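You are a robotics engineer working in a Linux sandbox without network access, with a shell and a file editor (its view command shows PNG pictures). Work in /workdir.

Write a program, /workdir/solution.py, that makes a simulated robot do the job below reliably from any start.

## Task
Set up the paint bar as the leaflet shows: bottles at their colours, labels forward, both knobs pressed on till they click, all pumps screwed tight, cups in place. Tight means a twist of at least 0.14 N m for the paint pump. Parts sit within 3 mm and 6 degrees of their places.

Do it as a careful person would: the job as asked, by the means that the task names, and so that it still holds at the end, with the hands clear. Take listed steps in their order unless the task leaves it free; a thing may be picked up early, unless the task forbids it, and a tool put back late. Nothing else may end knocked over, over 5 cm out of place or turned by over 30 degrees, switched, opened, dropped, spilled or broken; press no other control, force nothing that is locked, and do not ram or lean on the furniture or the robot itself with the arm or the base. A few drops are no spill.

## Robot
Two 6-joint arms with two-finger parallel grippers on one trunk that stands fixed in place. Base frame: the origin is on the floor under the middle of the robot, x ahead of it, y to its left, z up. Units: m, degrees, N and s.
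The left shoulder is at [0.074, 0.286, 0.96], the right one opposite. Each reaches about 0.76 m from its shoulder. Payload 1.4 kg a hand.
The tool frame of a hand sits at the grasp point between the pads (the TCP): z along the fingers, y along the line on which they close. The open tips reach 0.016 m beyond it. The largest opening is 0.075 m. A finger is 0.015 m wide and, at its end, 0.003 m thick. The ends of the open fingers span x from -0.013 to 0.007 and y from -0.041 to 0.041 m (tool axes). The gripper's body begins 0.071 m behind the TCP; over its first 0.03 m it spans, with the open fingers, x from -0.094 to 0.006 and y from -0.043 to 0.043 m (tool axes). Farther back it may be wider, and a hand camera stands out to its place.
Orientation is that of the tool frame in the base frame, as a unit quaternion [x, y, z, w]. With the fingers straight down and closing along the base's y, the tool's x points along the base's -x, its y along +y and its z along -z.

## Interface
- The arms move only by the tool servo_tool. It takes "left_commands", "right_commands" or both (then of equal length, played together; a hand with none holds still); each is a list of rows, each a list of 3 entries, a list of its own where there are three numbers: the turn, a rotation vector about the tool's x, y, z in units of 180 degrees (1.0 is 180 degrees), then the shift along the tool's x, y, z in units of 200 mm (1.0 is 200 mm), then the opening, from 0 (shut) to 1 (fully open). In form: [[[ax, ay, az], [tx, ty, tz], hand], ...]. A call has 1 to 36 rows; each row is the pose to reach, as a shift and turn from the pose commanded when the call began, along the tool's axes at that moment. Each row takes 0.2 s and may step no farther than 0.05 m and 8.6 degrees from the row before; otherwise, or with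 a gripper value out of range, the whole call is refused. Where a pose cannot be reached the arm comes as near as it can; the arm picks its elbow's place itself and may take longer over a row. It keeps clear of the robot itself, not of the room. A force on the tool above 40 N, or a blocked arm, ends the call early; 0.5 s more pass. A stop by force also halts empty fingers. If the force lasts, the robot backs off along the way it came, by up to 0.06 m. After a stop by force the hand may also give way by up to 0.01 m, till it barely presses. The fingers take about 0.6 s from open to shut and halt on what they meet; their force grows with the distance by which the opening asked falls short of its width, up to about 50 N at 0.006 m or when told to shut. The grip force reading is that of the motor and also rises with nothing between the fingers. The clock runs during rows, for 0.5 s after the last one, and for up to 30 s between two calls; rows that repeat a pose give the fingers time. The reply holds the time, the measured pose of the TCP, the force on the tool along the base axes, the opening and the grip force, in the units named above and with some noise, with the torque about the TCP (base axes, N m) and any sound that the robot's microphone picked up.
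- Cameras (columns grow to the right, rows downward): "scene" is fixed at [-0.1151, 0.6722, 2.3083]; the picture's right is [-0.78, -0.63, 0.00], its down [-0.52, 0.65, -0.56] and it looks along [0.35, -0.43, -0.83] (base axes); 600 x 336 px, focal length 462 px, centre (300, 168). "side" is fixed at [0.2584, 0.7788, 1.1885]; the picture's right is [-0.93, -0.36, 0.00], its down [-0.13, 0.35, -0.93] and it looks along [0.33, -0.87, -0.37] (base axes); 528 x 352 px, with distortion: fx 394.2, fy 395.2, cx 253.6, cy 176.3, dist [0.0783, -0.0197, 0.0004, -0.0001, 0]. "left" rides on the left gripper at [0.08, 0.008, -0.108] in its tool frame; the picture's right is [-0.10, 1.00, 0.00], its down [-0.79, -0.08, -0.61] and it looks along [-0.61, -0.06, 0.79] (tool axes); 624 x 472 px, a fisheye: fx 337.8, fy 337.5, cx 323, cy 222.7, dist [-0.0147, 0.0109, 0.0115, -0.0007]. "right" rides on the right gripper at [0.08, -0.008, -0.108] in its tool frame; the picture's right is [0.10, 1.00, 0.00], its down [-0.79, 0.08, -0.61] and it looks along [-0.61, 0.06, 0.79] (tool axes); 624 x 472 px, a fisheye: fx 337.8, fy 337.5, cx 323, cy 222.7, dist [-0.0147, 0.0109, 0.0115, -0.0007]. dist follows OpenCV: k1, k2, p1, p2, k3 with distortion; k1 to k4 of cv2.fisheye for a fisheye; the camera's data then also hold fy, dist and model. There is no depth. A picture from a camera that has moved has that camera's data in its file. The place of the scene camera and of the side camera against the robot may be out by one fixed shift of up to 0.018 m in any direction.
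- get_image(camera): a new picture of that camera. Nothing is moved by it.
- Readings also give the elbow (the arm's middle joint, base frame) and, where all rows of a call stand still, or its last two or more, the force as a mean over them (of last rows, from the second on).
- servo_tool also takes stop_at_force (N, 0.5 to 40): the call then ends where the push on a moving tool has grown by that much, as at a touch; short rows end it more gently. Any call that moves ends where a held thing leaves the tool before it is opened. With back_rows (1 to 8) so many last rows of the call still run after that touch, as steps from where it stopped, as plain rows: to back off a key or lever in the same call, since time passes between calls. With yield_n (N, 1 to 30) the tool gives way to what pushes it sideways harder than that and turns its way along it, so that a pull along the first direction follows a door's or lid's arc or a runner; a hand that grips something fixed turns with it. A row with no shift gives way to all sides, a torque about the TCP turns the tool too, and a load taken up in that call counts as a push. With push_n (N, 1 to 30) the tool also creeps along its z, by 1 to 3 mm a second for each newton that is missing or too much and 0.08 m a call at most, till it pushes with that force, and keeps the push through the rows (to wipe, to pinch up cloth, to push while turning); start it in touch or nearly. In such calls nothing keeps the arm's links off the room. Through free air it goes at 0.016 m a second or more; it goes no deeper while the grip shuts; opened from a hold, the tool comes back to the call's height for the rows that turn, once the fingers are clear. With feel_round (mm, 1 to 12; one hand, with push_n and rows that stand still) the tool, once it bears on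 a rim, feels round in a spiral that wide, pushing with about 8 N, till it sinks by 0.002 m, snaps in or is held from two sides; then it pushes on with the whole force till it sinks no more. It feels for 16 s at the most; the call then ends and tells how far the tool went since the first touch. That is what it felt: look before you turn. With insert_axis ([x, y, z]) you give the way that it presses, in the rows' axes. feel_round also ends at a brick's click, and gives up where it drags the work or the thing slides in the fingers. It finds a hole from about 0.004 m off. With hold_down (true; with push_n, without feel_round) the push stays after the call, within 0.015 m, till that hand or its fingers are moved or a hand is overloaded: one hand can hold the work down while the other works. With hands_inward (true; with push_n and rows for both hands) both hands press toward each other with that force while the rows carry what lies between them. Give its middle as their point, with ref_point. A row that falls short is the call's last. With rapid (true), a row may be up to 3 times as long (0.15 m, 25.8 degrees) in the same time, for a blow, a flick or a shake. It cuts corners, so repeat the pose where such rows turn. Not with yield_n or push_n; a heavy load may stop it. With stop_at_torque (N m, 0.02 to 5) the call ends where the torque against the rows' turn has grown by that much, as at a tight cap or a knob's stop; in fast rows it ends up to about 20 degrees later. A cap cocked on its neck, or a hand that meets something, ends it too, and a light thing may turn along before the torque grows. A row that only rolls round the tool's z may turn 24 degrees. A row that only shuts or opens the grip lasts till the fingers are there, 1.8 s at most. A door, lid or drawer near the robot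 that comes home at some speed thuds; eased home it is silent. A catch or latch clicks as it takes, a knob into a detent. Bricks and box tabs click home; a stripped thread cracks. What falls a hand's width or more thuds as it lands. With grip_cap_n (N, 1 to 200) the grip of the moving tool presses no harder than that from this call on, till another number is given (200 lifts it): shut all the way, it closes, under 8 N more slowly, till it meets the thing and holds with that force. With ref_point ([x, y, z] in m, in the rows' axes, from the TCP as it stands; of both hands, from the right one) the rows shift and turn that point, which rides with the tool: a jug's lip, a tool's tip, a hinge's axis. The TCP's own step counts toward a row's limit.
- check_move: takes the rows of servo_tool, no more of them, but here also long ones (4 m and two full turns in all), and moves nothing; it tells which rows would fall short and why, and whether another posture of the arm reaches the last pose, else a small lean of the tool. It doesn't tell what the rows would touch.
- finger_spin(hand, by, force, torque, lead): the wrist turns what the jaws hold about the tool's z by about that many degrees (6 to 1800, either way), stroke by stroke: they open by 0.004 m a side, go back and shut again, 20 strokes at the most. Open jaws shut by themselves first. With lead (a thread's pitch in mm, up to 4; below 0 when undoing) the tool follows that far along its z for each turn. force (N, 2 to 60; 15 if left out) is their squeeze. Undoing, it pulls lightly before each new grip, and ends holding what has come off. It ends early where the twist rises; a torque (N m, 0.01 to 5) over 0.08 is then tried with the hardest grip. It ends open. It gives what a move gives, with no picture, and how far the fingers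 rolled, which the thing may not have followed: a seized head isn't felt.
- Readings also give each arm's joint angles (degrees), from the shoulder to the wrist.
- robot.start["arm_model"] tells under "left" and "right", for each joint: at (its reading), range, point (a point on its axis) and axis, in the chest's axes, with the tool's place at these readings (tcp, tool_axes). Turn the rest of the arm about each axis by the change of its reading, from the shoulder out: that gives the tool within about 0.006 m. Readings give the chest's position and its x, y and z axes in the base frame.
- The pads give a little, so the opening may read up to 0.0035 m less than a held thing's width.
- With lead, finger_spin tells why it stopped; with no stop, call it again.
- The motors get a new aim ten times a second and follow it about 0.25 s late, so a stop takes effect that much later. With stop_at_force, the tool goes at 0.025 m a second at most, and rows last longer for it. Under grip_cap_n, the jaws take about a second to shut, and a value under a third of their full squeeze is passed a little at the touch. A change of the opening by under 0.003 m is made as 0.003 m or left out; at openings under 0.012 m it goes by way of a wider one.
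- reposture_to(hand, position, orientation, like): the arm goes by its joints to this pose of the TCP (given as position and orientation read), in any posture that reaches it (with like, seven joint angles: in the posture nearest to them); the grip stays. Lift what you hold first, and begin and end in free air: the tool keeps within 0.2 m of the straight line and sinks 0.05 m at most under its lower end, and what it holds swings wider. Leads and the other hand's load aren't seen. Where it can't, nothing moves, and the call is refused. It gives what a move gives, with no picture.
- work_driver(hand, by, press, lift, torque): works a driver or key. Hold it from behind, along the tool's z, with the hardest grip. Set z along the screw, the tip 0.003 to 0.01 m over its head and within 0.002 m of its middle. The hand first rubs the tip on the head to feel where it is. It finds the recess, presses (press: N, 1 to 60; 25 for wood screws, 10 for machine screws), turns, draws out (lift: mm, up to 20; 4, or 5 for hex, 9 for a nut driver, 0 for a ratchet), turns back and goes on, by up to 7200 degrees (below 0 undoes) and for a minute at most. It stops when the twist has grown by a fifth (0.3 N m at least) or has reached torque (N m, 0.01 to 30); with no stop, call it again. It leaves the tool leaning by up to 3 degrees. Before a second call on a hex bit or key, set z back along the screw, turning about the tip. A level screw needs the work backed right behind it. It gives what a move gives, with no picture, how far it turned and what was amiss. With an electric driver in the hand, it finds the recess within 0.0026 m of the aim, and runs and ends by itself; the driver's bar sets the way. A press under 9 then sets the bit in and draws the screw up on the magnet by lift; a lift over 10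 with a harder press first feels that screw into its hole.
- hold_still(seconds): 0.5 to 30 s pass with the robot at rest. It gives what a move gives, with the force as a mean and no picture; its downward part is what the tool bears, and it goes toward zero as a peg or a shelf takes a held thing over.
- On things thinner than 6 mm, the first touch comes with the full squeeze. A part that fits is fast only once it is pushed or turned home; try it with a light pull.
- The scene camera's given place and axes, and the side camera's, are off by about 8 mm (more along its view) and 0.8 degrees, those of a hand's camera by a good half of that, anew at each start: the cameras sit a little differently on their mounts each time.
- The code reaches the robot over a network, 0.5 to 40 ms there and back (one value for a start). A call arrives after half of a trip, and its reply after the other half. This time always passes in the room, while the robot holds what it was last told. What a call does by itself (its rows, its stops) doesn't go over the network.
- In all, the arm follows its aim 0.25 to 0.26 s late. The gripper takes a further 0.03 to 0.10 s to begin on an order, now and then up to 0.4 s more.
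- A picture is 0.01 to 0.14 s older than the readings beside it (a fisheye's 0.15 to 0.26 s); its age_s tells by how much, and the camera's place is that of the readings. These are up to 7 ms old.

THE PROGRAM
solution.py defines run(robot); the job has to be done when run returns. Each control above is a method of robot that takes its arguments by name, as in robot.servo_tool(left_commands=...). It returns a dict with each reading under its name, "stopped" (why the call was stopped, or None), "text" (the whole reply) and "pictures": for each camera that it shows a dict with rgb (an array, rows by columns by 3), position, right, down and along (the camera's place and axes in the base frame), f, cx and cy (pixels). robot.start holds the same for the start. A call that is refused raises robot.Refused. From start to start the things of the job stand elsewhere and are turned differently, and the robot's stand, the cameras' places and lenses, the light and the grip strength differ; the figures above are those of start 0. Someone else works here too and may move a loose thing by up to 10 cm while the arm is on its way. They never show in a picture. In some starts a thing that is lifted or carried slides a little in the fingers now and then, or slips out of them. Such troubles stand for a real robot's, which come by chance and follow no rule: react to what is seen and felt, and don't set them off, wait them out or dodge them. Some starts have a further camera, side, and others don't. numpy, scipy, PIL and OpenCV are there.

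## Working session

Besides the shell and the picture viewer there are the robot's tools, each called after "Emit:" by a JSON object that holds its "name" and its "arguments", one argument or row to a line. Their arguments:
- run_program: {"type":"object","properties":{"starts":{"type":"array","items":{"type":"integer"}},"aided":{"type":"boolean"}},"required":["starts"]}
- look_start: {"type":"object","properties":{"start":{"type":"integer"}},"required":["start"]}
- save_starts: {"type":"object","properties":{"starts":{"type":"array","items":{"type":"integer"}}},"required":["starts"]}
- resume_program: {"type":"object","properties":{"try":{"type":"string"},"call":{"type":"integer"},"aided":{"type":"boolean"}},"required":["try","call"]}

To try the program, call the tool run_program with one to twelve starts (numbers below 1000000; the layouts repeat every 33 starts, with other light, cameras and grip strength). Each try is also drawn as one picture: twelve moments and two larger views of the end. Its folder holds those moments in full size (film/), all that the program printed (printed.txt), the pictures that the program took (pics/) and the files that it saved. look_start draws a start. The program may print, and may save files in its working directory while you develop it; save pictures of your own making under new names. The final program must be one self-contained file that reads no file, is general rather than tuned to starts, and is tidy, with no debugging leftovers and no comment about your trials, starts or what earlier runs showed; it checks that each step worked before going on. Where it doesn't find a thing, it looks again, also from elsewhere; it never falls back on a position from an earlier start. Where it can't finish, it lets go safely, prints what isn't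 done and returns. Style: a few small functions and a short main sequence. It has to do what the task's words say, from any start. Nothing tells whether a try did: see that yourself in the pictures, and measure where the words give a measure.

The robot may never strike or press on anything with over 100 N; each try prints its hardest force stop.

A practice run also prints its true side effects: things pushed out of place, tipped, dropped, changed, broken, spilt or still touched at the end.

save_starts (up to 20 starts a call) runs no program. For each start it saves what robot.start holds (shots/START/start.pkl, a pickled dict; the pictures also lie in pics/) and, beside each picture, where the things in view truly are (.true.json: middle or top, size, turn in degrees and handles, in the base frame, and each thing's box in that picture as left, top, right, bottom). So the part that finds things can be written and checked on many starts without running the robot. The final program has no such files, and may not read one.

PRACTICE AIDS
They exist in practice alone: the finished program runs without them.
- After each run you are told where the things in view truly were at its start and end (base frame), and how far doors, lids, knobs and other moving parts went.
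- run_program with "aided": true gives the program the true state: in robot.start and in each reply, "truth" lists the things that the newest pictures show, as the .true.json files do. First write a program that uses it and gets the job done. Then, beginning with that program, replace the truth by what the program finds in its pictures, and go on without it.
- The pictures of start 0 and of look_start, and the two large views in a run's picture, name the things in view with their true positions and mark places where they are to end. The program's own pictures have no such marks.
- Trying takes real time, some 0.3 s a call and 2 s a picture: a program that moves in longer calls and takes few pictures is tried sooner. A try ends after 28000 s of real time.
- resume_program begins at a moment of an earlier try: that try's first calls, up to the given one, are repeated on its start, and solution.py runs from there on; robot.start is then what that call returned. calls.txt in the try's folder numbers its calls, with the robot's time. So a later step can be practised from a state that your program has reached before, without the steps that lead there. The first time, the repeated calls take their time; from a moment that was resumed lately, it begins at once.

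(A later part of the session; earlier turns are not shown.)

View /workdir/w/a.png

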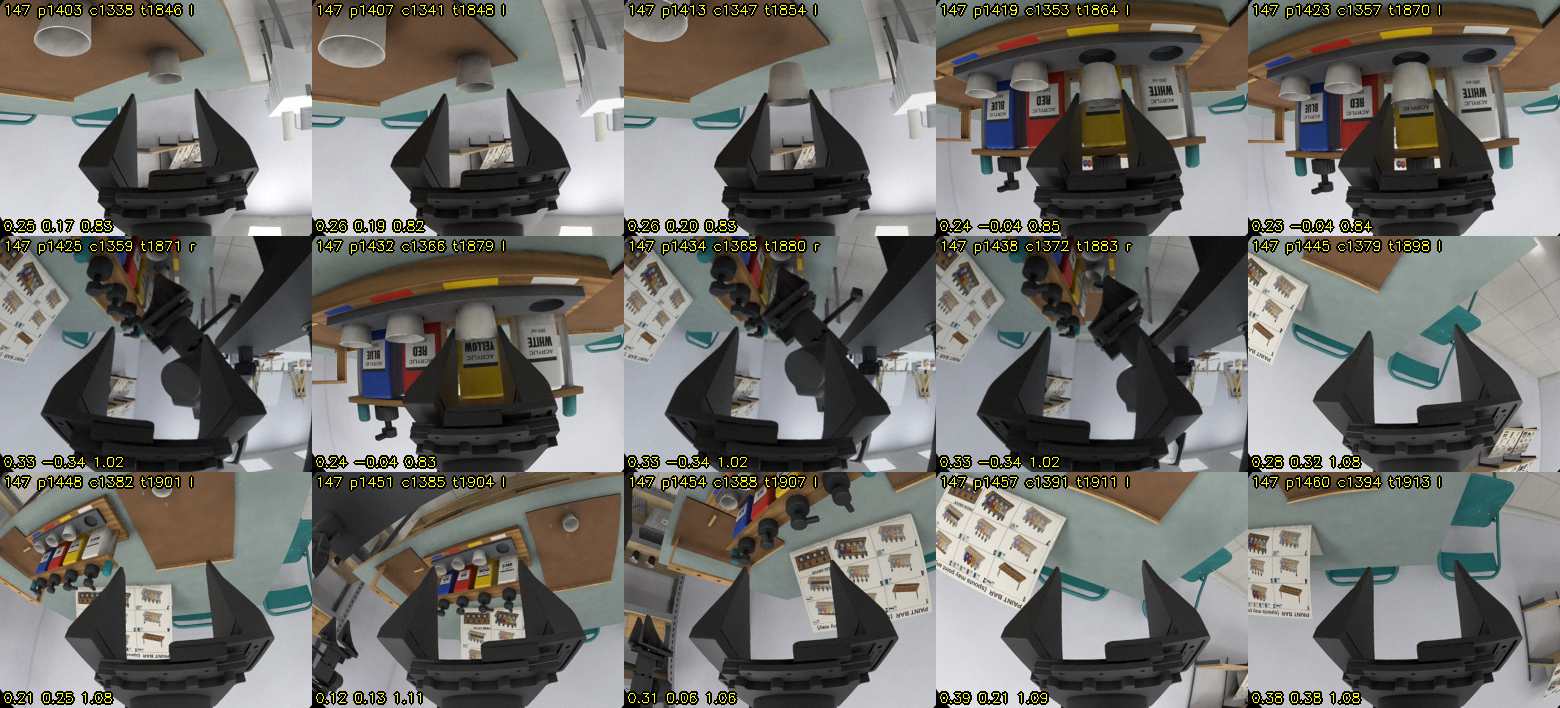

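```bash
cd /workdir; cat src/40_belief.py src/60_world.py src/75_looking.py
```

```text
# ---------------------------------------------------------------- what the robot believes

def spread(turn, shift):
    """The covariance of a nudge from its spreads in degrees and millimetres."""
    return np.diag(np.r_[rad(turn) * np.ones(3), np.array(shift) * np.ones(3) / 1e3]) ** 2


class Belief:
    """A Kalman filter over the errors of the joints, the cameras' mounts and the things' poses."""

    def __init__(self):
        self.cov, self.frames = np.zeros((0, 0)), []

    def enrol(self, frame, cov):
        frame.block = slice(len(self.cov), len(self.cov) + len(cov))
        self.cov = np.pad(self.cov, (0, len(cov)))
        self.frames.append(frame)
        self.loosen(frame, cov)

    def loosen(self, frame, cov, keep=1.0):
        """Adds doubt about a frame, and keeps the given share of its old error."""
        self.cov[frame.block] *= np.reshape(keep, (-1, 1))
        self.cov[:, frame.block] *= keep
        self.cov[frame.block, frame.block] += cov

    def doubt(self, slope):
        return slope @ self.cov @ slope.T

    def absorb(self, slope, doubt, found):
        gain = self.cov @ slope.T @ np.linalg.inv(np.eye(6) + found.information @ doubt)
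        steps = gain @ found.pull
        self.cov -= gain @ found.information @ slope @ self.cov
        self.cov = (self.cov + self.cov.T) / 2
        for frame in self.frames:
            frame.correct(steps[frame.block])


class Frame:
    """Something that rides on its parent, or stands in the room, at a pose that is not known exactly."""

    def __init__(self, belief, parent, local, cov):
        self.belief, self.parent, self.local = belief, parent, local
        belief.enrol(self, cov)

    @property
    def pose(self):
        return self.parent.pose @ self.local if self.parent else self.local

    def correct(self, step):
        self.local = nudged(self.local, step)

    def slope(self, point):
        """How the errors nudge a frame that rides on this one at the point."""
        slope = self.parent.slope(point) if self.parent else np.zeros((6, len(self.belief.cov)))
        R = self.parent.pose[:3, :3] if self.parent else np.eye(3)
        slope[:, self.block] += np.block([[R, 0 * R], [np.cross(R.T, point - self.pose[:3, 3]).T, R]])
        return slope

    def loosen(self, cov, keep=1.0):
        """Adds doubt that is given in the room's axes."""
        R = np.kron(np.eye(2), self.parent.pose[:3, :3] if self.parent else np.eye(3))
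        self.belief.loosen(self, R.T @ cov @ R, keep)

    def put(self, parent, T, cov):
        """Starts afresh at a pose in the room."""
        self.parent, self.local = parent, inv(parent.pose) @ T if parent else T
        self.loosen(cov, keep=0.0)


class Joints:
    """Where an arm truly is: its stand and its joints' zeros are off, it sags, it has slack, and its turret has play."""

    ZERO, SAG = rad([0.3, 0.5, 0.5, 2.8, 1.8, 2.8]), rad([0, 0.06, 0.15, 0.4, 0.4, 0.1])
    SLACK, PLAY = rad(0.12), rad(0.14)

    def __init__(self, belief, side, q):
        self.belief, self.side, self.q, self.lag, self.errors = belief, side, q, 0.0, np.zeros(18)
        self.stand = Frame(belief, None, at(*shoulder(side)), spread(0.5, (6, 4, 3)))
        belief.enrol(self, np.diag(np.r_[self.ZERO, self.SAG, np.full(6, self.SLACK)]) ** 2)
        self.correct(0)

    def overreach(self, q):
        """An arm whose wrist is far off its zero reads the less truly, the more it is stretched out."""
        return (self.errors[3] / rad(5)) ** 4 * np.maximum(rad(60) - q[..., 2], 0)

    def basis(self, q):
        slacks = 1 + min(12 * self.overreach(q), 12) * np.array([0, 1, 1, 1, 0, 0])
        return np.c_[np.eye(6), np.diag(weight_torques(self.side, q)), np.diag(slacks)]

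    def correct(self, step):
        self.errors += step
        self.mix, self.foot = self.basis(self.q), self.stand.pose @ at(*-shoulder(self.side))
        self.bias = self.mix @ self.errors - self.lag * np.eye(6)[0]
        self.pose = self.place(self.q)

    def place(self, q):
        """The tool's true pose at these readings."""
        return self.foot @ forward(self.side, q + self.bias)

    def solve(self, T):
        """The readings at which the tool truly has this pose."""
        return inverse(self.side, inv(self.foot) @ T) - self.bias

    def room(self, q):
        """How far the readings are from the joints' ends, which come sooner where a joint's zero is off."""
        shift = 1.5 * self.bias
        return np.minimum(q + np.minimum(shift, 0) - JOINT_MIN, JOINT_MAX - q - np.maximum(shift, 0)).min(-1)

    def slope(self, point):
        slope = self.stand.slope(point)
        slope[:, self.block] = jacobian(self.side, self.q + self.bias, apply(inv(self.foot), point)) @ self.mix
        return slope

    def lag_at(self, q):
        return np.clip(self.lag + q[0] - self.q[0], -self.PLAY, self.PLAY)

    def stand_at(self, q, lag=None):
        """Takes a new reading; the farther the arm has moved, the less is left of its old slack."""
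        keep = np.exp(-norm(q - self.q) / 1.5 - min(norm(q - self.q), 0.02))
        shares = np.r_[np.ones(12), np.full(6, keep)]
        self.belief.loosen(self, np.diag((1 - shares ** 2) * self.SLACK ** 2), shares)
        self.q, self.lag = q, self.lag_at(q) if lag is None else lag
        self.correct((shares - 1) * self.errors)


# ---------------------------------------------------------------- the world as the robot knows it

class Thing(Frame):
    def __init__(self, belief, name, T, cov):
        super().__init__(belief, None, T, cov)
        self.name, self.kind, self.shape = name, KINDS[name], KINDS[name].shape
        self.signs, self.missed, self.lost = np.zeros(len(SIGNS[name][0]) if name in SIGNS else 1), False, False
        self.snug, self.fast = False, False

    @property
    def middle(self):
        return apply(self.pose, self.shape.centre)

    @property
    def in_doubt(self):
        """Whether it may have left its seat: it is small, not made fast, and was missed there."""
        return self.name in ("knob", "pump", "cup") and not self.fast and self.missed

    def play(self, slip):
        """The doubt that comes of a slip by so many millimetres: any way in a hand, else on its floor."""
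        half, axes = self.shape.half, np.kron(np.eye(2), self.pose[:3, :3])
        if isinstance(self.parent, Joints) or self.name in ("knob", "pump") or self.name in PARTS and lean(self.pose) > 0.5:
            return axes @ spread(slip * np.minimum(0.04 / np.sqrt(half @ half - half ** 2), 1), slip) @ axes.T
        return spread(slip * min(0.04 / norm(half), 1) * np.array([0.1, 0.1, 1]), slip * np.array([1, 1, 0.1]))

    def proved_by(self, found):
        """Less proof is asked of a thing that is felt between the fingers."""
        proof = self.kind.proof * (0.8 if isinstance(self.parent, Joints) else 1)
        return found.count and found.support > proof + 0.5 / np.sqrt(found.count)

    def read_signs(self, view, others):
        """Gathers signs of which way round it lies."""
        if self.name in SIGNS:
            ways, signs = SIGNS[self.name]
            self.signs = self.signs + signs(view, self.pose @ ways, others)

    @property
    def doubtful_faces(self):
        """While it is not clear which way round it lies: the sides from which that can be seen."""
        if self.name not in SIGNS:
            return np.zeros((0, 3))
        likely = SIGNS[self.name][0][self.signs > self.signs.max() - 0.5]
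        return (self.pose @ likely)[:, :3, :3] @ FACES[self.name] if np.ptp(likely, axis=0).max() > 0.9 else np.zeros((0, 3))

    def trust(self, most):
        """Lets the signs gathered so far count this much at most."""
        self.signs = self.signs * most / max(self.signs.max(), most)

    def orient(self):
        """Takes the likeliest way round."""
        if best := np.argmax(self.signs):
            self.local, self.signs = self.local @ SIGNS[self.name][0][best], np.roll(self.signs, -best)


class World:
    def __init__(self, robot):
        self.belief, self.known, self.edge, self.rng = Belief(), [], 0.2, np.random.default_rng(0)
        self.base, self.surveys, self.setbacks, self.leads, self.tried = None, 0, 0, [], []
        self.arms = [Arm(robot, self.belief, side) for side in SIDES]
        for arm in self.arms:
            self.gauge_fingers(arm.snap(robot.start["pictures"][arm.side]))

    @property
    def things(self):
        """The things whose places are known."""
        return [each for each in self.known if not each.lost and not (each.parent and each.parent is self.base and self.base.lost)]

    def riders(self, name):
        """The shapes that go along with a thing of this kind, and their poses on it."""
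        return [(each.shape, each.local) for each in self.known if name == "base" and each.parent and each.parent is self.base]

    def named(self, *names):
        return [thing for thing in self.things if thing.name in names]

    def other(self, arm):
        return self.arms[arm is self.arms[0]]

    def solids(self, *without):
        """Shapes and poses of the things and arms."""
        return [(each.shape, each.pose) for each in self.things if each not in without] + [
            (Balls(*arm.balls()), np.eye(4)) for arm in self.arms if arm not in without]

    def obstacles(self, *without):
        """While a tall thing may stand anywhere, the table counts as being as high as that."""
        top = TABLE if len(self.named("base", *COLOURS)) == 5 else 0.9
        return self.solids(*without) + [(TRUNK, np.eye(4)), (TABLE_TOP, at(self.edge, 0, top))]

    def floor(self, points):
        """The height of the tray or table under the points."""
        trays = [(abs(apply(inv(tray.pose), points)[..., :2]) < TRAY.half[:2]).all(-1) for tray in self.named("left tray", "right tray")]
        return np.where(np.any(trays, 0), TRAY_TOP, TABLE)

    def snap(self, arm):
        view = arm.snap()
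        view.screens = self.solids(arm, *self.things)
        return view

    def gauge_fingers(self, view):
        """Learns from a view where the fingers are against the camera."""
        arm = view.arm
        view.camera, free, view.free = arm.camera.pose, view.free, np.ones_like(view.free)
        slope = arm.joints.slope(arm.pose[:3, 3]) - arm.camera.slope(arm.pose[:3, 3])
        doubt = self.belief.doubt(slope) + spread(0.05, 0.2)
        self.belief.absorb(slope, doubt, fit(view, Fingers(arm.width), arm.pose, doubt))
        view.free = free

    def match(self, view, thing, slips=(0,)):
        """Fits a thing to a view, and corrects all that is believed if it is there.
        With slips, it is tried whether it fits better for having moved by about so many millimetres."""
        eye = view.arm.camera
        view.camera = eye.pose
        slope = thing.slope(thing.pose[:3, 3]) - eye.slope(thing.pose[:3, 3])
        depth = np.r_[0, 0, 0, thing.middle - eye.pose[:3, 3]] * 0.00025 / np.median(thing.shape.half)
        doubt = self.belief.doubt(slope) + spread(0.04, 0.15) + np.outer(depth, depth)
        others = view.screens + self.solids(thing, *self.arms)
        fits = [fit(view, thing.shape, thing.pose, doubt + thing.play(slip), others) for slip in slips]
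        best = np.argmax([each.support - (0.04 + 0.2 / np.sqrt(each.count + 1) + 2 / (each.count + 1)) * rank for rank, each in enumerate(fits)])
        if thing.proved_by(fits[best]):
            thing.loosen(thing.play(slips[best]))
            self.belief.absorb(slope, doubt + thing.play(slips[best]), fits[best])
            view.camera = eye.pose
            thing.read_signs(view, others)
        return fits[best]

    def ground(self, thing):
        """Takes it that a thing which seems to sink into the floor, or to float just over it, rests on it."""
        for _ in range(2):
            points = apply(thing.pose, thing.shape.skin)
            heights = points[:, 2] - self.floor(points)
            if heights.min() < 0.002:
                slope, weights = thing.slope(points[heights.argmin()]), np.eye(6)[5] / 0.0005 ** 2
                self.belief.absorb(slope, self.belief.doubt(slope), Fit(None, np.diag(weights), -weights * heights.min(), 1, 1))

    def look(self, arm, *things):
        """Takes a picture and fits these things to it, then the other parts near by. Gives those that it proves."""
        view, near = self.snap(arm), arm.camera.pose[:3, 3]
        others = [each for each in self.named(*PARTS) if each not in things and norm(each.middle - near) < (0.3 if each.parent else 0.4)]
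        proved = []
        for thing in (*things, *others):
            found = self.match(view, thing, (0,) if thing not in things else (0, 2) if thing.parent is self.base else (0, 3, 10))
            if thing.proved_by(found):
                proved.append(thing)
            if found.count > 25:
                thing.missed = found.support < 0.6 * thing.kind.proof
        return proved

    def recall(self, views, things=()):
        """Goes through earlier views again, with what has been learnt since. Gives the fits."""
        fits = []
        for view in views:
            joints = view.arm.joints
            now = joints.q, joints.lag
            joints.stand_at(view.q, view.lag)
            fits += [self.match(view, thing, (0, 3)) for thing in things]
            view.camera, eye = view.arm.camera.pose, view.arm.camera.pose[:3, 3]
            view.doubt = self.belief.doubt(view.arm.camera.slope(eye) - sum(base.slope(eye) for base in self.named("base")))
            joints.stand_at(*now)
        return fits

    def best_views(self, views, shape, T, others, count):
        """The views that show most of a shape, nearness counted in."""
        points = apply(T, shape.skin[::1 + len(shape.skin) // 24])
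        worths = [view.sees(points, view.screens + others).mean() / norm(view.camera[:3, 3] - points.mean(0)) ** 2 for view in views]
        return [views[k] for k in np.argsort(worths)[:-count - 1:-1] if worths[k] > 1]

    def weigh(self, views, name, T):
        """Refines a hunch in the views that show it best. Gives the evidence for it, its pose and doubt."""
        kind, others, evidence = KINDS[name], self.solids(*self.arms), 0.0
        shift, turn, tilt = 6 + 60 * norm(kind.shape.half), 3 + 0.2 / norm(kind.shape.half), slant(name, T)
        if name in COLOURS and not perched(name, T):
            T = shifted(T, UP * (self.floor(T[:3, 3]) - apply(T, kind.shape.skin)[:, 2].min()))
        hunch = Thing(Belief(), name, T, spread((tilt, tilt, turn), (shift, shift, min(4, 2 * tilt + 0.2))))
        for rank, view in enumerate(self.best_views(views, kind.shape, T, others, 4)):
            lever = np.eye(6)
            lever[3:, :3] = np.cross(np.eye(3), T[:3, 3] - view.camera[:3, 3]).T
            doubt = hunch.belief.cov + lever @ view.doubt @ lever.T + spread(0.1, 0.5)
            riders = [(shape, hunch.pose @ local) for shape, local in self.riders(name)]
            found = fit(view, kind.shape, hunch.pose, doubt, view.screens + others + riders)
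            if hunch.proved_by(found):
                hunch.belief.absorb(np.eye(6), doubt, found)
            evidence += (found.support - kind.proof) * np.sqrt(found.count)
            if rank and evidence < 0:
                break
        return evidence, hunch.pose, hunch.belief.cov

    def lost(self, name):
        return [each for each in self.known if each.name == name and each.lost]

    def guesses(self, views, name, spots, count):
        """Poses to try for a missing thing. One that was lost may still be there, or have fallen over or onto something."""
        kind, lost = KINDS[name], self.lost(name)
        groups = [(rests, spots) for rests in kind.rests + kind.fallen * bool(lost)]
        if lost and name in PARTS:
            near = spots[cdist(spots, [each.middle[:2] for each in lost]).min(1) < 0.16]
            groups += [(shifted(rests, UP * height), near) for rests, _ in groups for height in PERCHES]
        return [each.pose for each in lost] + [T for group in groups for T in hunches(views, name, *group, count, self.riders(name))]

    def verdicts(self, views, name, guesses):
        """The guesses weighed, the best first, but for those that run into known things."""
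        shape = KINDS[name].shape
        weighed = [self.weigh(views, name, T) for T in guesses if self.vacant(shape, T, 0.008)]
        return sorted((each for each in weighed if self.vacant(shape, each[1], 0.004)), key=lambda each: -each[0])

    def search(self, views, name, area):
        """Adds the things of a kind that the views show within the area (x0, x1, y0, y1) and that are not known yet.
        If one is still missing, the best guesses and some blind spots are kept as leads."""
        kind, known = KINDS[name], -1
        while known < (known := len(self.named(name))) < kind.number:
            spots = np.stack(grid(np.arange(*area[:2], 0.005), np.arange(*area[2:], 0.005)), 1)
            for twin in self.named(name):
                spots = spots[norm(spots - twin.pose[:2, 3], axis=1) > 0.022]
            for view in views if self.surveys else ():
                view.explain([(LIP if "tray" in each.name else each.shape, each.pose) for each in self.things if each is not self.base])
            verdicts = self.verdicts(views, name, self.guesses(views, name, spots, 3 + 2 * (kind.number - known)))
            if self.lost(name) and name in TOPPLING:
                verdicts += self.verdicts(views, name, [way for _, T, _ in verdicts[:3] for way in lookalikes(name, T)])
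                verdicts.sort(key=lambda each: -each[0])
            for evidence, T, cov in verdicts:
                if len(self.named(name)) < kind.number and evidence > max(1.5, 0.7 * verdicts[0][0]) and self.vacant(kind.shape, T, 0.004):
                    self.adopt(views, name, T, 4 * cov)
            if known == len(self.named(name)) and name in PARTS:
                self.leads += [apply(T, kind.shape.skin) for _, T, _ in verdicts[:2]] + self.blind_spots(views, name, 2)

    def blind_spots(self, views, name, count):
        """Patches that the views show poorly, near where a thing of this kind was lost or is laid out."""
        lost, others = self.lost(name), self.solids(*self.arms)
        home = lost[0].middle if lost else (0.55, self.base.pose[1, 3] + np.mean(KINDS[name].sides))
        points = np.c_[self.rng.normal((np.clip(home[0], 0.35, 0.65), home[1]), 0.1, (120, 2)), np.full(120, TRAY_TOP + 0.012)]
        points = points[(points[:, 0] > self.edge) & (points[:, 0] < 0.76) & (clearance(others, points) > 0.003)]
        worths = sum(view.sees(points, view.screens + others) / norm(view.camera[:3, 3] - points, axis=1) ** 4 for view in views)
        worst = distinct(pose(p=points), -worths, count, 0.15, 1)
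        return [points[norm(points - points[k], axis=1) < 0.05] for k in worst]

    def adopt(self, views, name, T, cov):
        """Believes in a new thing, or in a lost one at its new place."""
        if not self.lost(name):
            self.known.append(Thing(self.belief, name, T, cov))
            self.known[-1].lost = True
        thing = min(self.lost(name), key=lambda each: norm(each.pose[:3, 3] - T[:3, 3]))
        thing.put(None, T, cov)
        thing.signs, thing.missed, thing.lost = 0 * thing.signs, False, False
        self.base = self.base or thing
        self.recall(self.best_views(views, thing.shape, T, self.solids(thing, *self.arms), 7), [thing])
        thing.orient()
        if name in PARTS:
            self.ground(thing)
        thing.lost = not self.vacant(thing.shape, thing.pose, 0.006, thing)

    def verify(self, views, thing):
        """Gives a thing up for lost if views that should show it do not."""
        fits = self.recall(self.best_views(views, thing.shape, thing.pose, self.solids(thing, *self.arms), 4), [thing])
        thing.missed = False
        thing.lost = sum(each.count for each in fits) > 40 and sum((each.support - 0.8 * thing.kind.proof) * each.count for each in fits) < 0

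    def vacant(self, shape, T, depth, itself=None):
        """Whether a shape would stand free of the known things, but for this depth."""
        cores = apply(T, np.array([np.r_[s.middle, (s.z0 + s.z1) / 2] for s in shape.solids]))
        points = np.r_[apply(T, shape.skin), cores]
        return all(thing.shape.distance(apply(inv(thing.pose), points)).min() > -depth
                   for thing in self.things if "tray" not in thing.name and thing.name != "rack" and itself not in (thing, thing.parent or thing))

    def find_all(self, views):
        """Checks what is known against a survey's views, and seeks what is missing.
        The base comes first, for it tells where the cameras truly were."""
        self.leads = []
        for view in views:
            view.table = np.median(view.arm.tables, 0)
        self.recall(views)
        central = sorted(views, key=lambda view: norm(view.pixels(np.array([0.5, 0.0, TABLE])) - (320, 100)))
        for thing in self.named("base"):
            self.verify(views, thing)
        for view in central:
            self.search([view], "base", (0.25, 0.8, -0.4, 0.5))
        if not self.named("base"):
            raise Trouble("the base is not to be seen")
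        self.recall(central, [self.base])
        self.recall(views)
        for thing in self.named(*PARTS, "rack"):
            if not thing.parent or thing.parent is self.base and thing.in_doubt:
                self.verify(views, thing)
        if not self.surveys:
            xs = np.arange(0.1, 0.5, 0.004)
            shares = agreement(views, np.stack(grid(xs, np.linspace(-0.5, 0.5, 60), [TABLE]), 1), PAINT["table"]).reshape(len(xs), -1).mean(1)
            self.edge = xs[np.argmax(shares > shares.max() / 2)]
        for name, kind in KINDS.items():
            if len(self.named(name)) < kind.number:
                self.recall(views)
                sides = (-0.7, 0.7) if self.surveys and name in PARTS else kind.sides
                self.search(views, name, (self.edge, 0.85, *self.base.pose[1, 3] + np.array(sides)))
        for rack in self.lost("rack"):  # Its last place is still best kept clear of.
            rack.lost = False
        self.surveys += 1


# ---------------------------------------------------------------- getting about and looking

# Postures from which the hands' cameras survey the table: azimuth, reach, height, tilt, roll. The last is for rest.
SURVEY = ((10, 0.27, 1.03, 14, -10), (-20, 0.27, 1.03, 14, 10), (-50, 0.27, 1.03, 14, -35), (-50, 0.4, 1.04, 25, -10),
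          (-20, 0.4, 1.04, 25, -35), (10, 0.4, 1.04, 25, 25), (40, 0.4, 1.04, 25, 55), (40, 0.27, 1.03, 14, 20))


def posture(arm, azimuth, reach, height, tilt, roll):
    azimuth, roll = SIDES[arm.side] * rad([azimuth, roll])
    p = shoulder(arm.side) * (1, 1, 0) + (reach * np.cos(azimuth), reach * np.sin(azimuth), height)
    return inverse(arm.side, tool_pose(p, azimuth, rad(tilt), roll))


def travel(world, arm, goal):
    if abs(goal - arm.joints.q).max() < 0.02:
        return
    router = Router(world, arm, (arm.joints.q, goal), arm.load, arm.load and arm.as_held())
    if not (legs := router.route()):
        raise NoWay(f"the {arm.side} arm finds no free way")
    for leg in router.ease(legs) if router.level and router.margin > 0.015 else legs:
        arm.follow(leg, 0.025 if router.level else 0.04)


def park(world, *arms):
    for arm in arms:
        if not arm.load:
            travel(world, arm, posture(arm, *SURVEY[-1]))


def set_fingers(world, arm, opening):
    """Opens or shuts the empty fingers, away from anything that they might touch."""
    if abs(opening - arm.opening) > 0.001:
        widths = np.linspace(arm.width, opening, 5)
        if clearance(world.obstacles(arm), *arm.balls(np.tile(arm.joints.q, (5, 1)), widths)).min() < 0.01:
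            park(world, arm)
        arm.grip(opening)


def tour(world, arm):
    """Views of the table from the survey's postures, each time somewhat others."""
    set_fingers(world, arm, WIDEST)
    views = []
    for stop in SURVEY:
        varied = posture(arm, *stop + world.rng.uniform((-12, -0.02, -0.04, 0, -25), (12, 0.08, 0, 9, 25)))
        usual = not world.base or arm.joints.room(varied) < 0.05 or clearance(world.obstacles(arm), *arm.balls(varied)).min() < 0.02
        if go_to_any(world, arm, [posture(arm, *stop)] if usual else [varied, posture(arm, *stop)]):
            views.append(world.snap(arm))
    park(world, arm)
    return views


def survey(world):
    """Looks the table over and finds the things that are not known. Where one is missing, it looks at the likeliest places from close by."""
    free = [arm for arm in world.arms if not arm.load]
    park(world, *free)
    views = [view for arm in world.arms for view in (tour(world, arm) if arm in free else [world.snap(arm)])]
    world.find_all(views)
    for _ in range(3):
        if not world.leads:
            return
        for points in world.leads[:6]:
            arm = free[-1] if points[0, 1] < 0 else free[0]
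            side = unit(world.rng.normal(size=3) * 0.3 - UP)
            go_to_see(world, arm, points, world.solids(*world.arms), lambda sights, distances: 6 * distances - 2 * sights @ side)
            views.append(world.snap(arm))
            park(world, arm)
        world.find_all(views)


def go_to_any(world, arm, qs):
    """Goes to the first of the postures that it finds a way to. Tells whether it did."""
    for q in qs:
        try:
            travel(world, arm, q)
            return True
        except NoWay:
            continue
    return False


def go_to_see(world, arm, points, solids, liking, other_qs=()):
    go_to_any(world, arm, viewpoints(world, arm, points, solids, liking, other_qs)[:3])


def examine(world, thing):
    """Looks at a thing from close by, from further sides while it is not clear which way round it lies."""
    arm = world.arms[int(thing.middle[1] < 0)]
    park(world, world.other(arm))
    earlier = np.zeros((1, 3))
    for _ in range(4):
        faces = thing.doubtful_faces

        def liking(sights, distances):
            return 6 * distances + np.maximum(sights @ earlier.T - 0.6, 0).max(1) * 5 + (3 * (sights @ faces.T).min(1) if len(faces) else 0)

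        go_to_see(world, arm, apply(thing.pose, thing.shape.skin), world.solids(thing, *world.arms), liking)
        proved = thing in world.look(arm, thing)
        thing.orient()
        earlier = np.r_[earlier, [unit(thing.middle - arm.camera.pose[:3, 3])]]
        if proved and not len(thing.doubtful_faces):
            return


def watch(world, arm, points, tools, earlier):
    """Brings the other arm's camera to where it sees these points across the first one's line of sight and
    across the earlier ones, and leaves the first arm room for these poses."""
    watcher, eyes = world.other(arm), np.array([arm.camera.pose[:3, 3], *earlier])
    taken = unit((points.mean(0) - eyes) * (1, 1, 0.3))

    def liking(sights, distances):
        return 5 * distances + abs(sights @ taken.T) @ np.r_[0.8, np.full(len(earlier), 2)] + 3 * abs(sights[:, 2] + 0.7)

    set_fingers(world, watcher, WIDEST)
    go_to_see(world, watcher, points, world.solids(watcher, arm.load, world.base), liking, arm.joints.solve(tools))
    return watcher.camera.pose[:3, 3]
```

```bash
cd /workdir; grep -l "cup does not sit" runs/0[23]*/printed.txt; echo; ls runs/032_start130 | head; grep -n "sits" runs/032_start130/log.txt | tail -12; cat w/e3.py; cat w/lg.sh; cat w/rs.py
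```

```text
runs/024_start84/printed.txt
runs/024_start92/printed.txt
runs/031_start128/printed.txt
runs/032_start139/printed.txt
runs/033_start147/printed.txt

calls.txt
ck_blue3.pkl
ck_cup12.pkl
ck_cup13.pkl
ck_cup14.pkl
ck_cup15.pkl
ck_end.pkl
ck_knob5.pkl
ck_knob6.pkl
ck_plate4.pkl
1537:#  sits -0.6 None
1543:#  sits 0.1
1802:#  sits 0.2 None
1808:#  sits -0.3
1865:#  sits -0.3 None
1871:#  sits -0.2
1922:#  sits -0.0 None
1928:#  sits -0.2
1979:#  sits -0.6 None
1985:#  sits -0.6
2030:#  sits -1.4 None
2036:#  sits -0.6
_take = take
def take(world, plan, thing, *h):
    note('take', thing.name, plan.arm.side, 'cost %.1f tilt %.0f w %.0f' % (plan.cost, deg(np.arccos(-(thing.pose @ plan.grip['pose'])[2, 2])), 1e3 * plan.grip['width']), 'signs', thing.signs[:4]); _take(world, plan, thing, *h); note('width %.1f' % (1e3 * plan.arm.width), true_of(world, thing))
_print = print
def print(*a, **k):
    if a and a[0] == 'Setback:':
        _print('|', SPY.n, str(a[1])[4:44], end=' '); note('SETBACK', a[1], '|', ' < '.join(f.name for f in traceback.extract_tb(a[1].__traceback__)[:0:-1])); save(WORLD, f'trouble{SPY.n}', False)
    else: _print(*a, **k)
_survey = survey
def survey(world):
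    _survey(world); m = [(n, k.number - len(world.named(n))) for n, k in KINDS.items() if len(world.named(n)) < k.number]; note('missing', m)
    if m: print('missing', m, end=' ')
def run(robot):
    global WORLD
    WORLD = world = begin(robot); ok = True
    if not world.things:
        ok = persist(world, survey); save(world, 'survey')
    for _ in range(len(SEATS) + 3):
        if not ok or not undone(world): break
        seat = undone(world)[0]; k = [each is seat for each in SEATS].index(True)
        if not (ok := persist(world, install, seat)): break
        note('done', true_of(world, occupant(world, seat))); save(world, f'{seat.name}{k}')
    persist(world, free_hands); save(world, 'end')
    print('\nundone', [seat.name for seat in SEATS if not is_done(world, seat)], 'cpu %.0f' % time.process_time())
#!/bin/bash
# lg.sh run start from to
awk -v a=$3 -v b=$4 '{if ($1+0>0) n=$1+0; if (n>=a && n<=b) print}' /workdir/runs/$(printf %03d $((10#$1)))_start$2/log.txt | grep -v "rows=1  p" | grep -v " pic " | sed "s/servo_ //; s/left joints allow.*//; s/right joints allow.*//; s/ M=\[[^]]*\]/${M:+&}/; s/stop_at_force/saf/; s/  */ /g" | cut -c1-${W:-190}
# rebuild the views of the survey that follows a checkpoint
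from vis import *
import glob,json
def views_after(W,run,st,a,b):
    V=[]
    fs=sorted(glob.glob(f'/workdir/runs/{int(run):03d}_start{st}/pics/*.png'),key=lambda s:int(s.split('/')[-1].split('_')[0]))
    for f in fs:
        n,side=f.split('/')[-1][:-4].split('_')
        if not a<int(n)<=b or side not in SIDES: continue
        p=json.load(open(f[:-3]+'json')); p['rgb']=cv2.imread(f)[...,::-1]; arm=W.arms[side=='right']; q0=arm.joints.q
        arm.joints.stand_at(inverse(side,read_camera(p)@inv(arm.mount))); arm.width=WIDEST; v=arm.snap(p); v.screens=[(Balls(*W.other(arm).balls(posture(W.other(arm),*SURVEY[-1]))),np.eye(4))]; v.n=int(n); V.append(v)
    return V
def fresh(run,st,tag):
    W=ck(run,st,tag); W.tried=[]; [setattr(a,"stops",np.zeros((0,6))) for a in W.arms]
    for t in W.known: t.kind=KINDS[t.name]; t.shape=t.kind.shape
    return W
if __name__=='__main__':
    W=fresh(18,6,'trouble1826'); V=views_after(W,18,6,1826,1879); print([v.n for v in V]); W.recall(V,[W.base]); W.recall(V)
    print(W.base.pose[:3,3],[ (t.name,t.pose[:3,3]) for t in W.named('rack','right tray')])
    kind=KINDS['pump']; spots=np.stack(grid(np.arange(W.edge,0.85,0.005),np.arange(-0.77,0.6,0.005)),1)
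    for tw in W.named('pump'): spots=spots[norm(spots-tw.pose[:2,3],axis=1)>0.022]
    for rests in kind.rests:
        for T in hunches(V,kind,rests,spots,5):
            e,T2,_=W.weigh(V,'pump',T); print(T[:3,3],T[:3,2],'%.1f'%e,W.vacant(PUMP,T,0.008))
def picno(run,st,n):
    """pics-folder number of the last picture taken up to log call n"""
    import re
    ns=[int(l.split()[0]) for l in open(f'/workdir/runs/{int(run):03d}_start{st}/log.txt',errors='ignore') if re.match(r'\d+ pic',l)]
    fs=sorted(k for f in glob.glob(f'/workdir/runs/{int(run):03d}_start{st}/pics/*.png') if (k:=int(f.split('/')[-1].split('_')[0])))
    k=sum(x<=n for x in ns); return fs[k-1] if k else 0
def views_between(W,run,st,a,b): return views_after(W,run,st,picno(run,st,a),picno(run,st,b))
```

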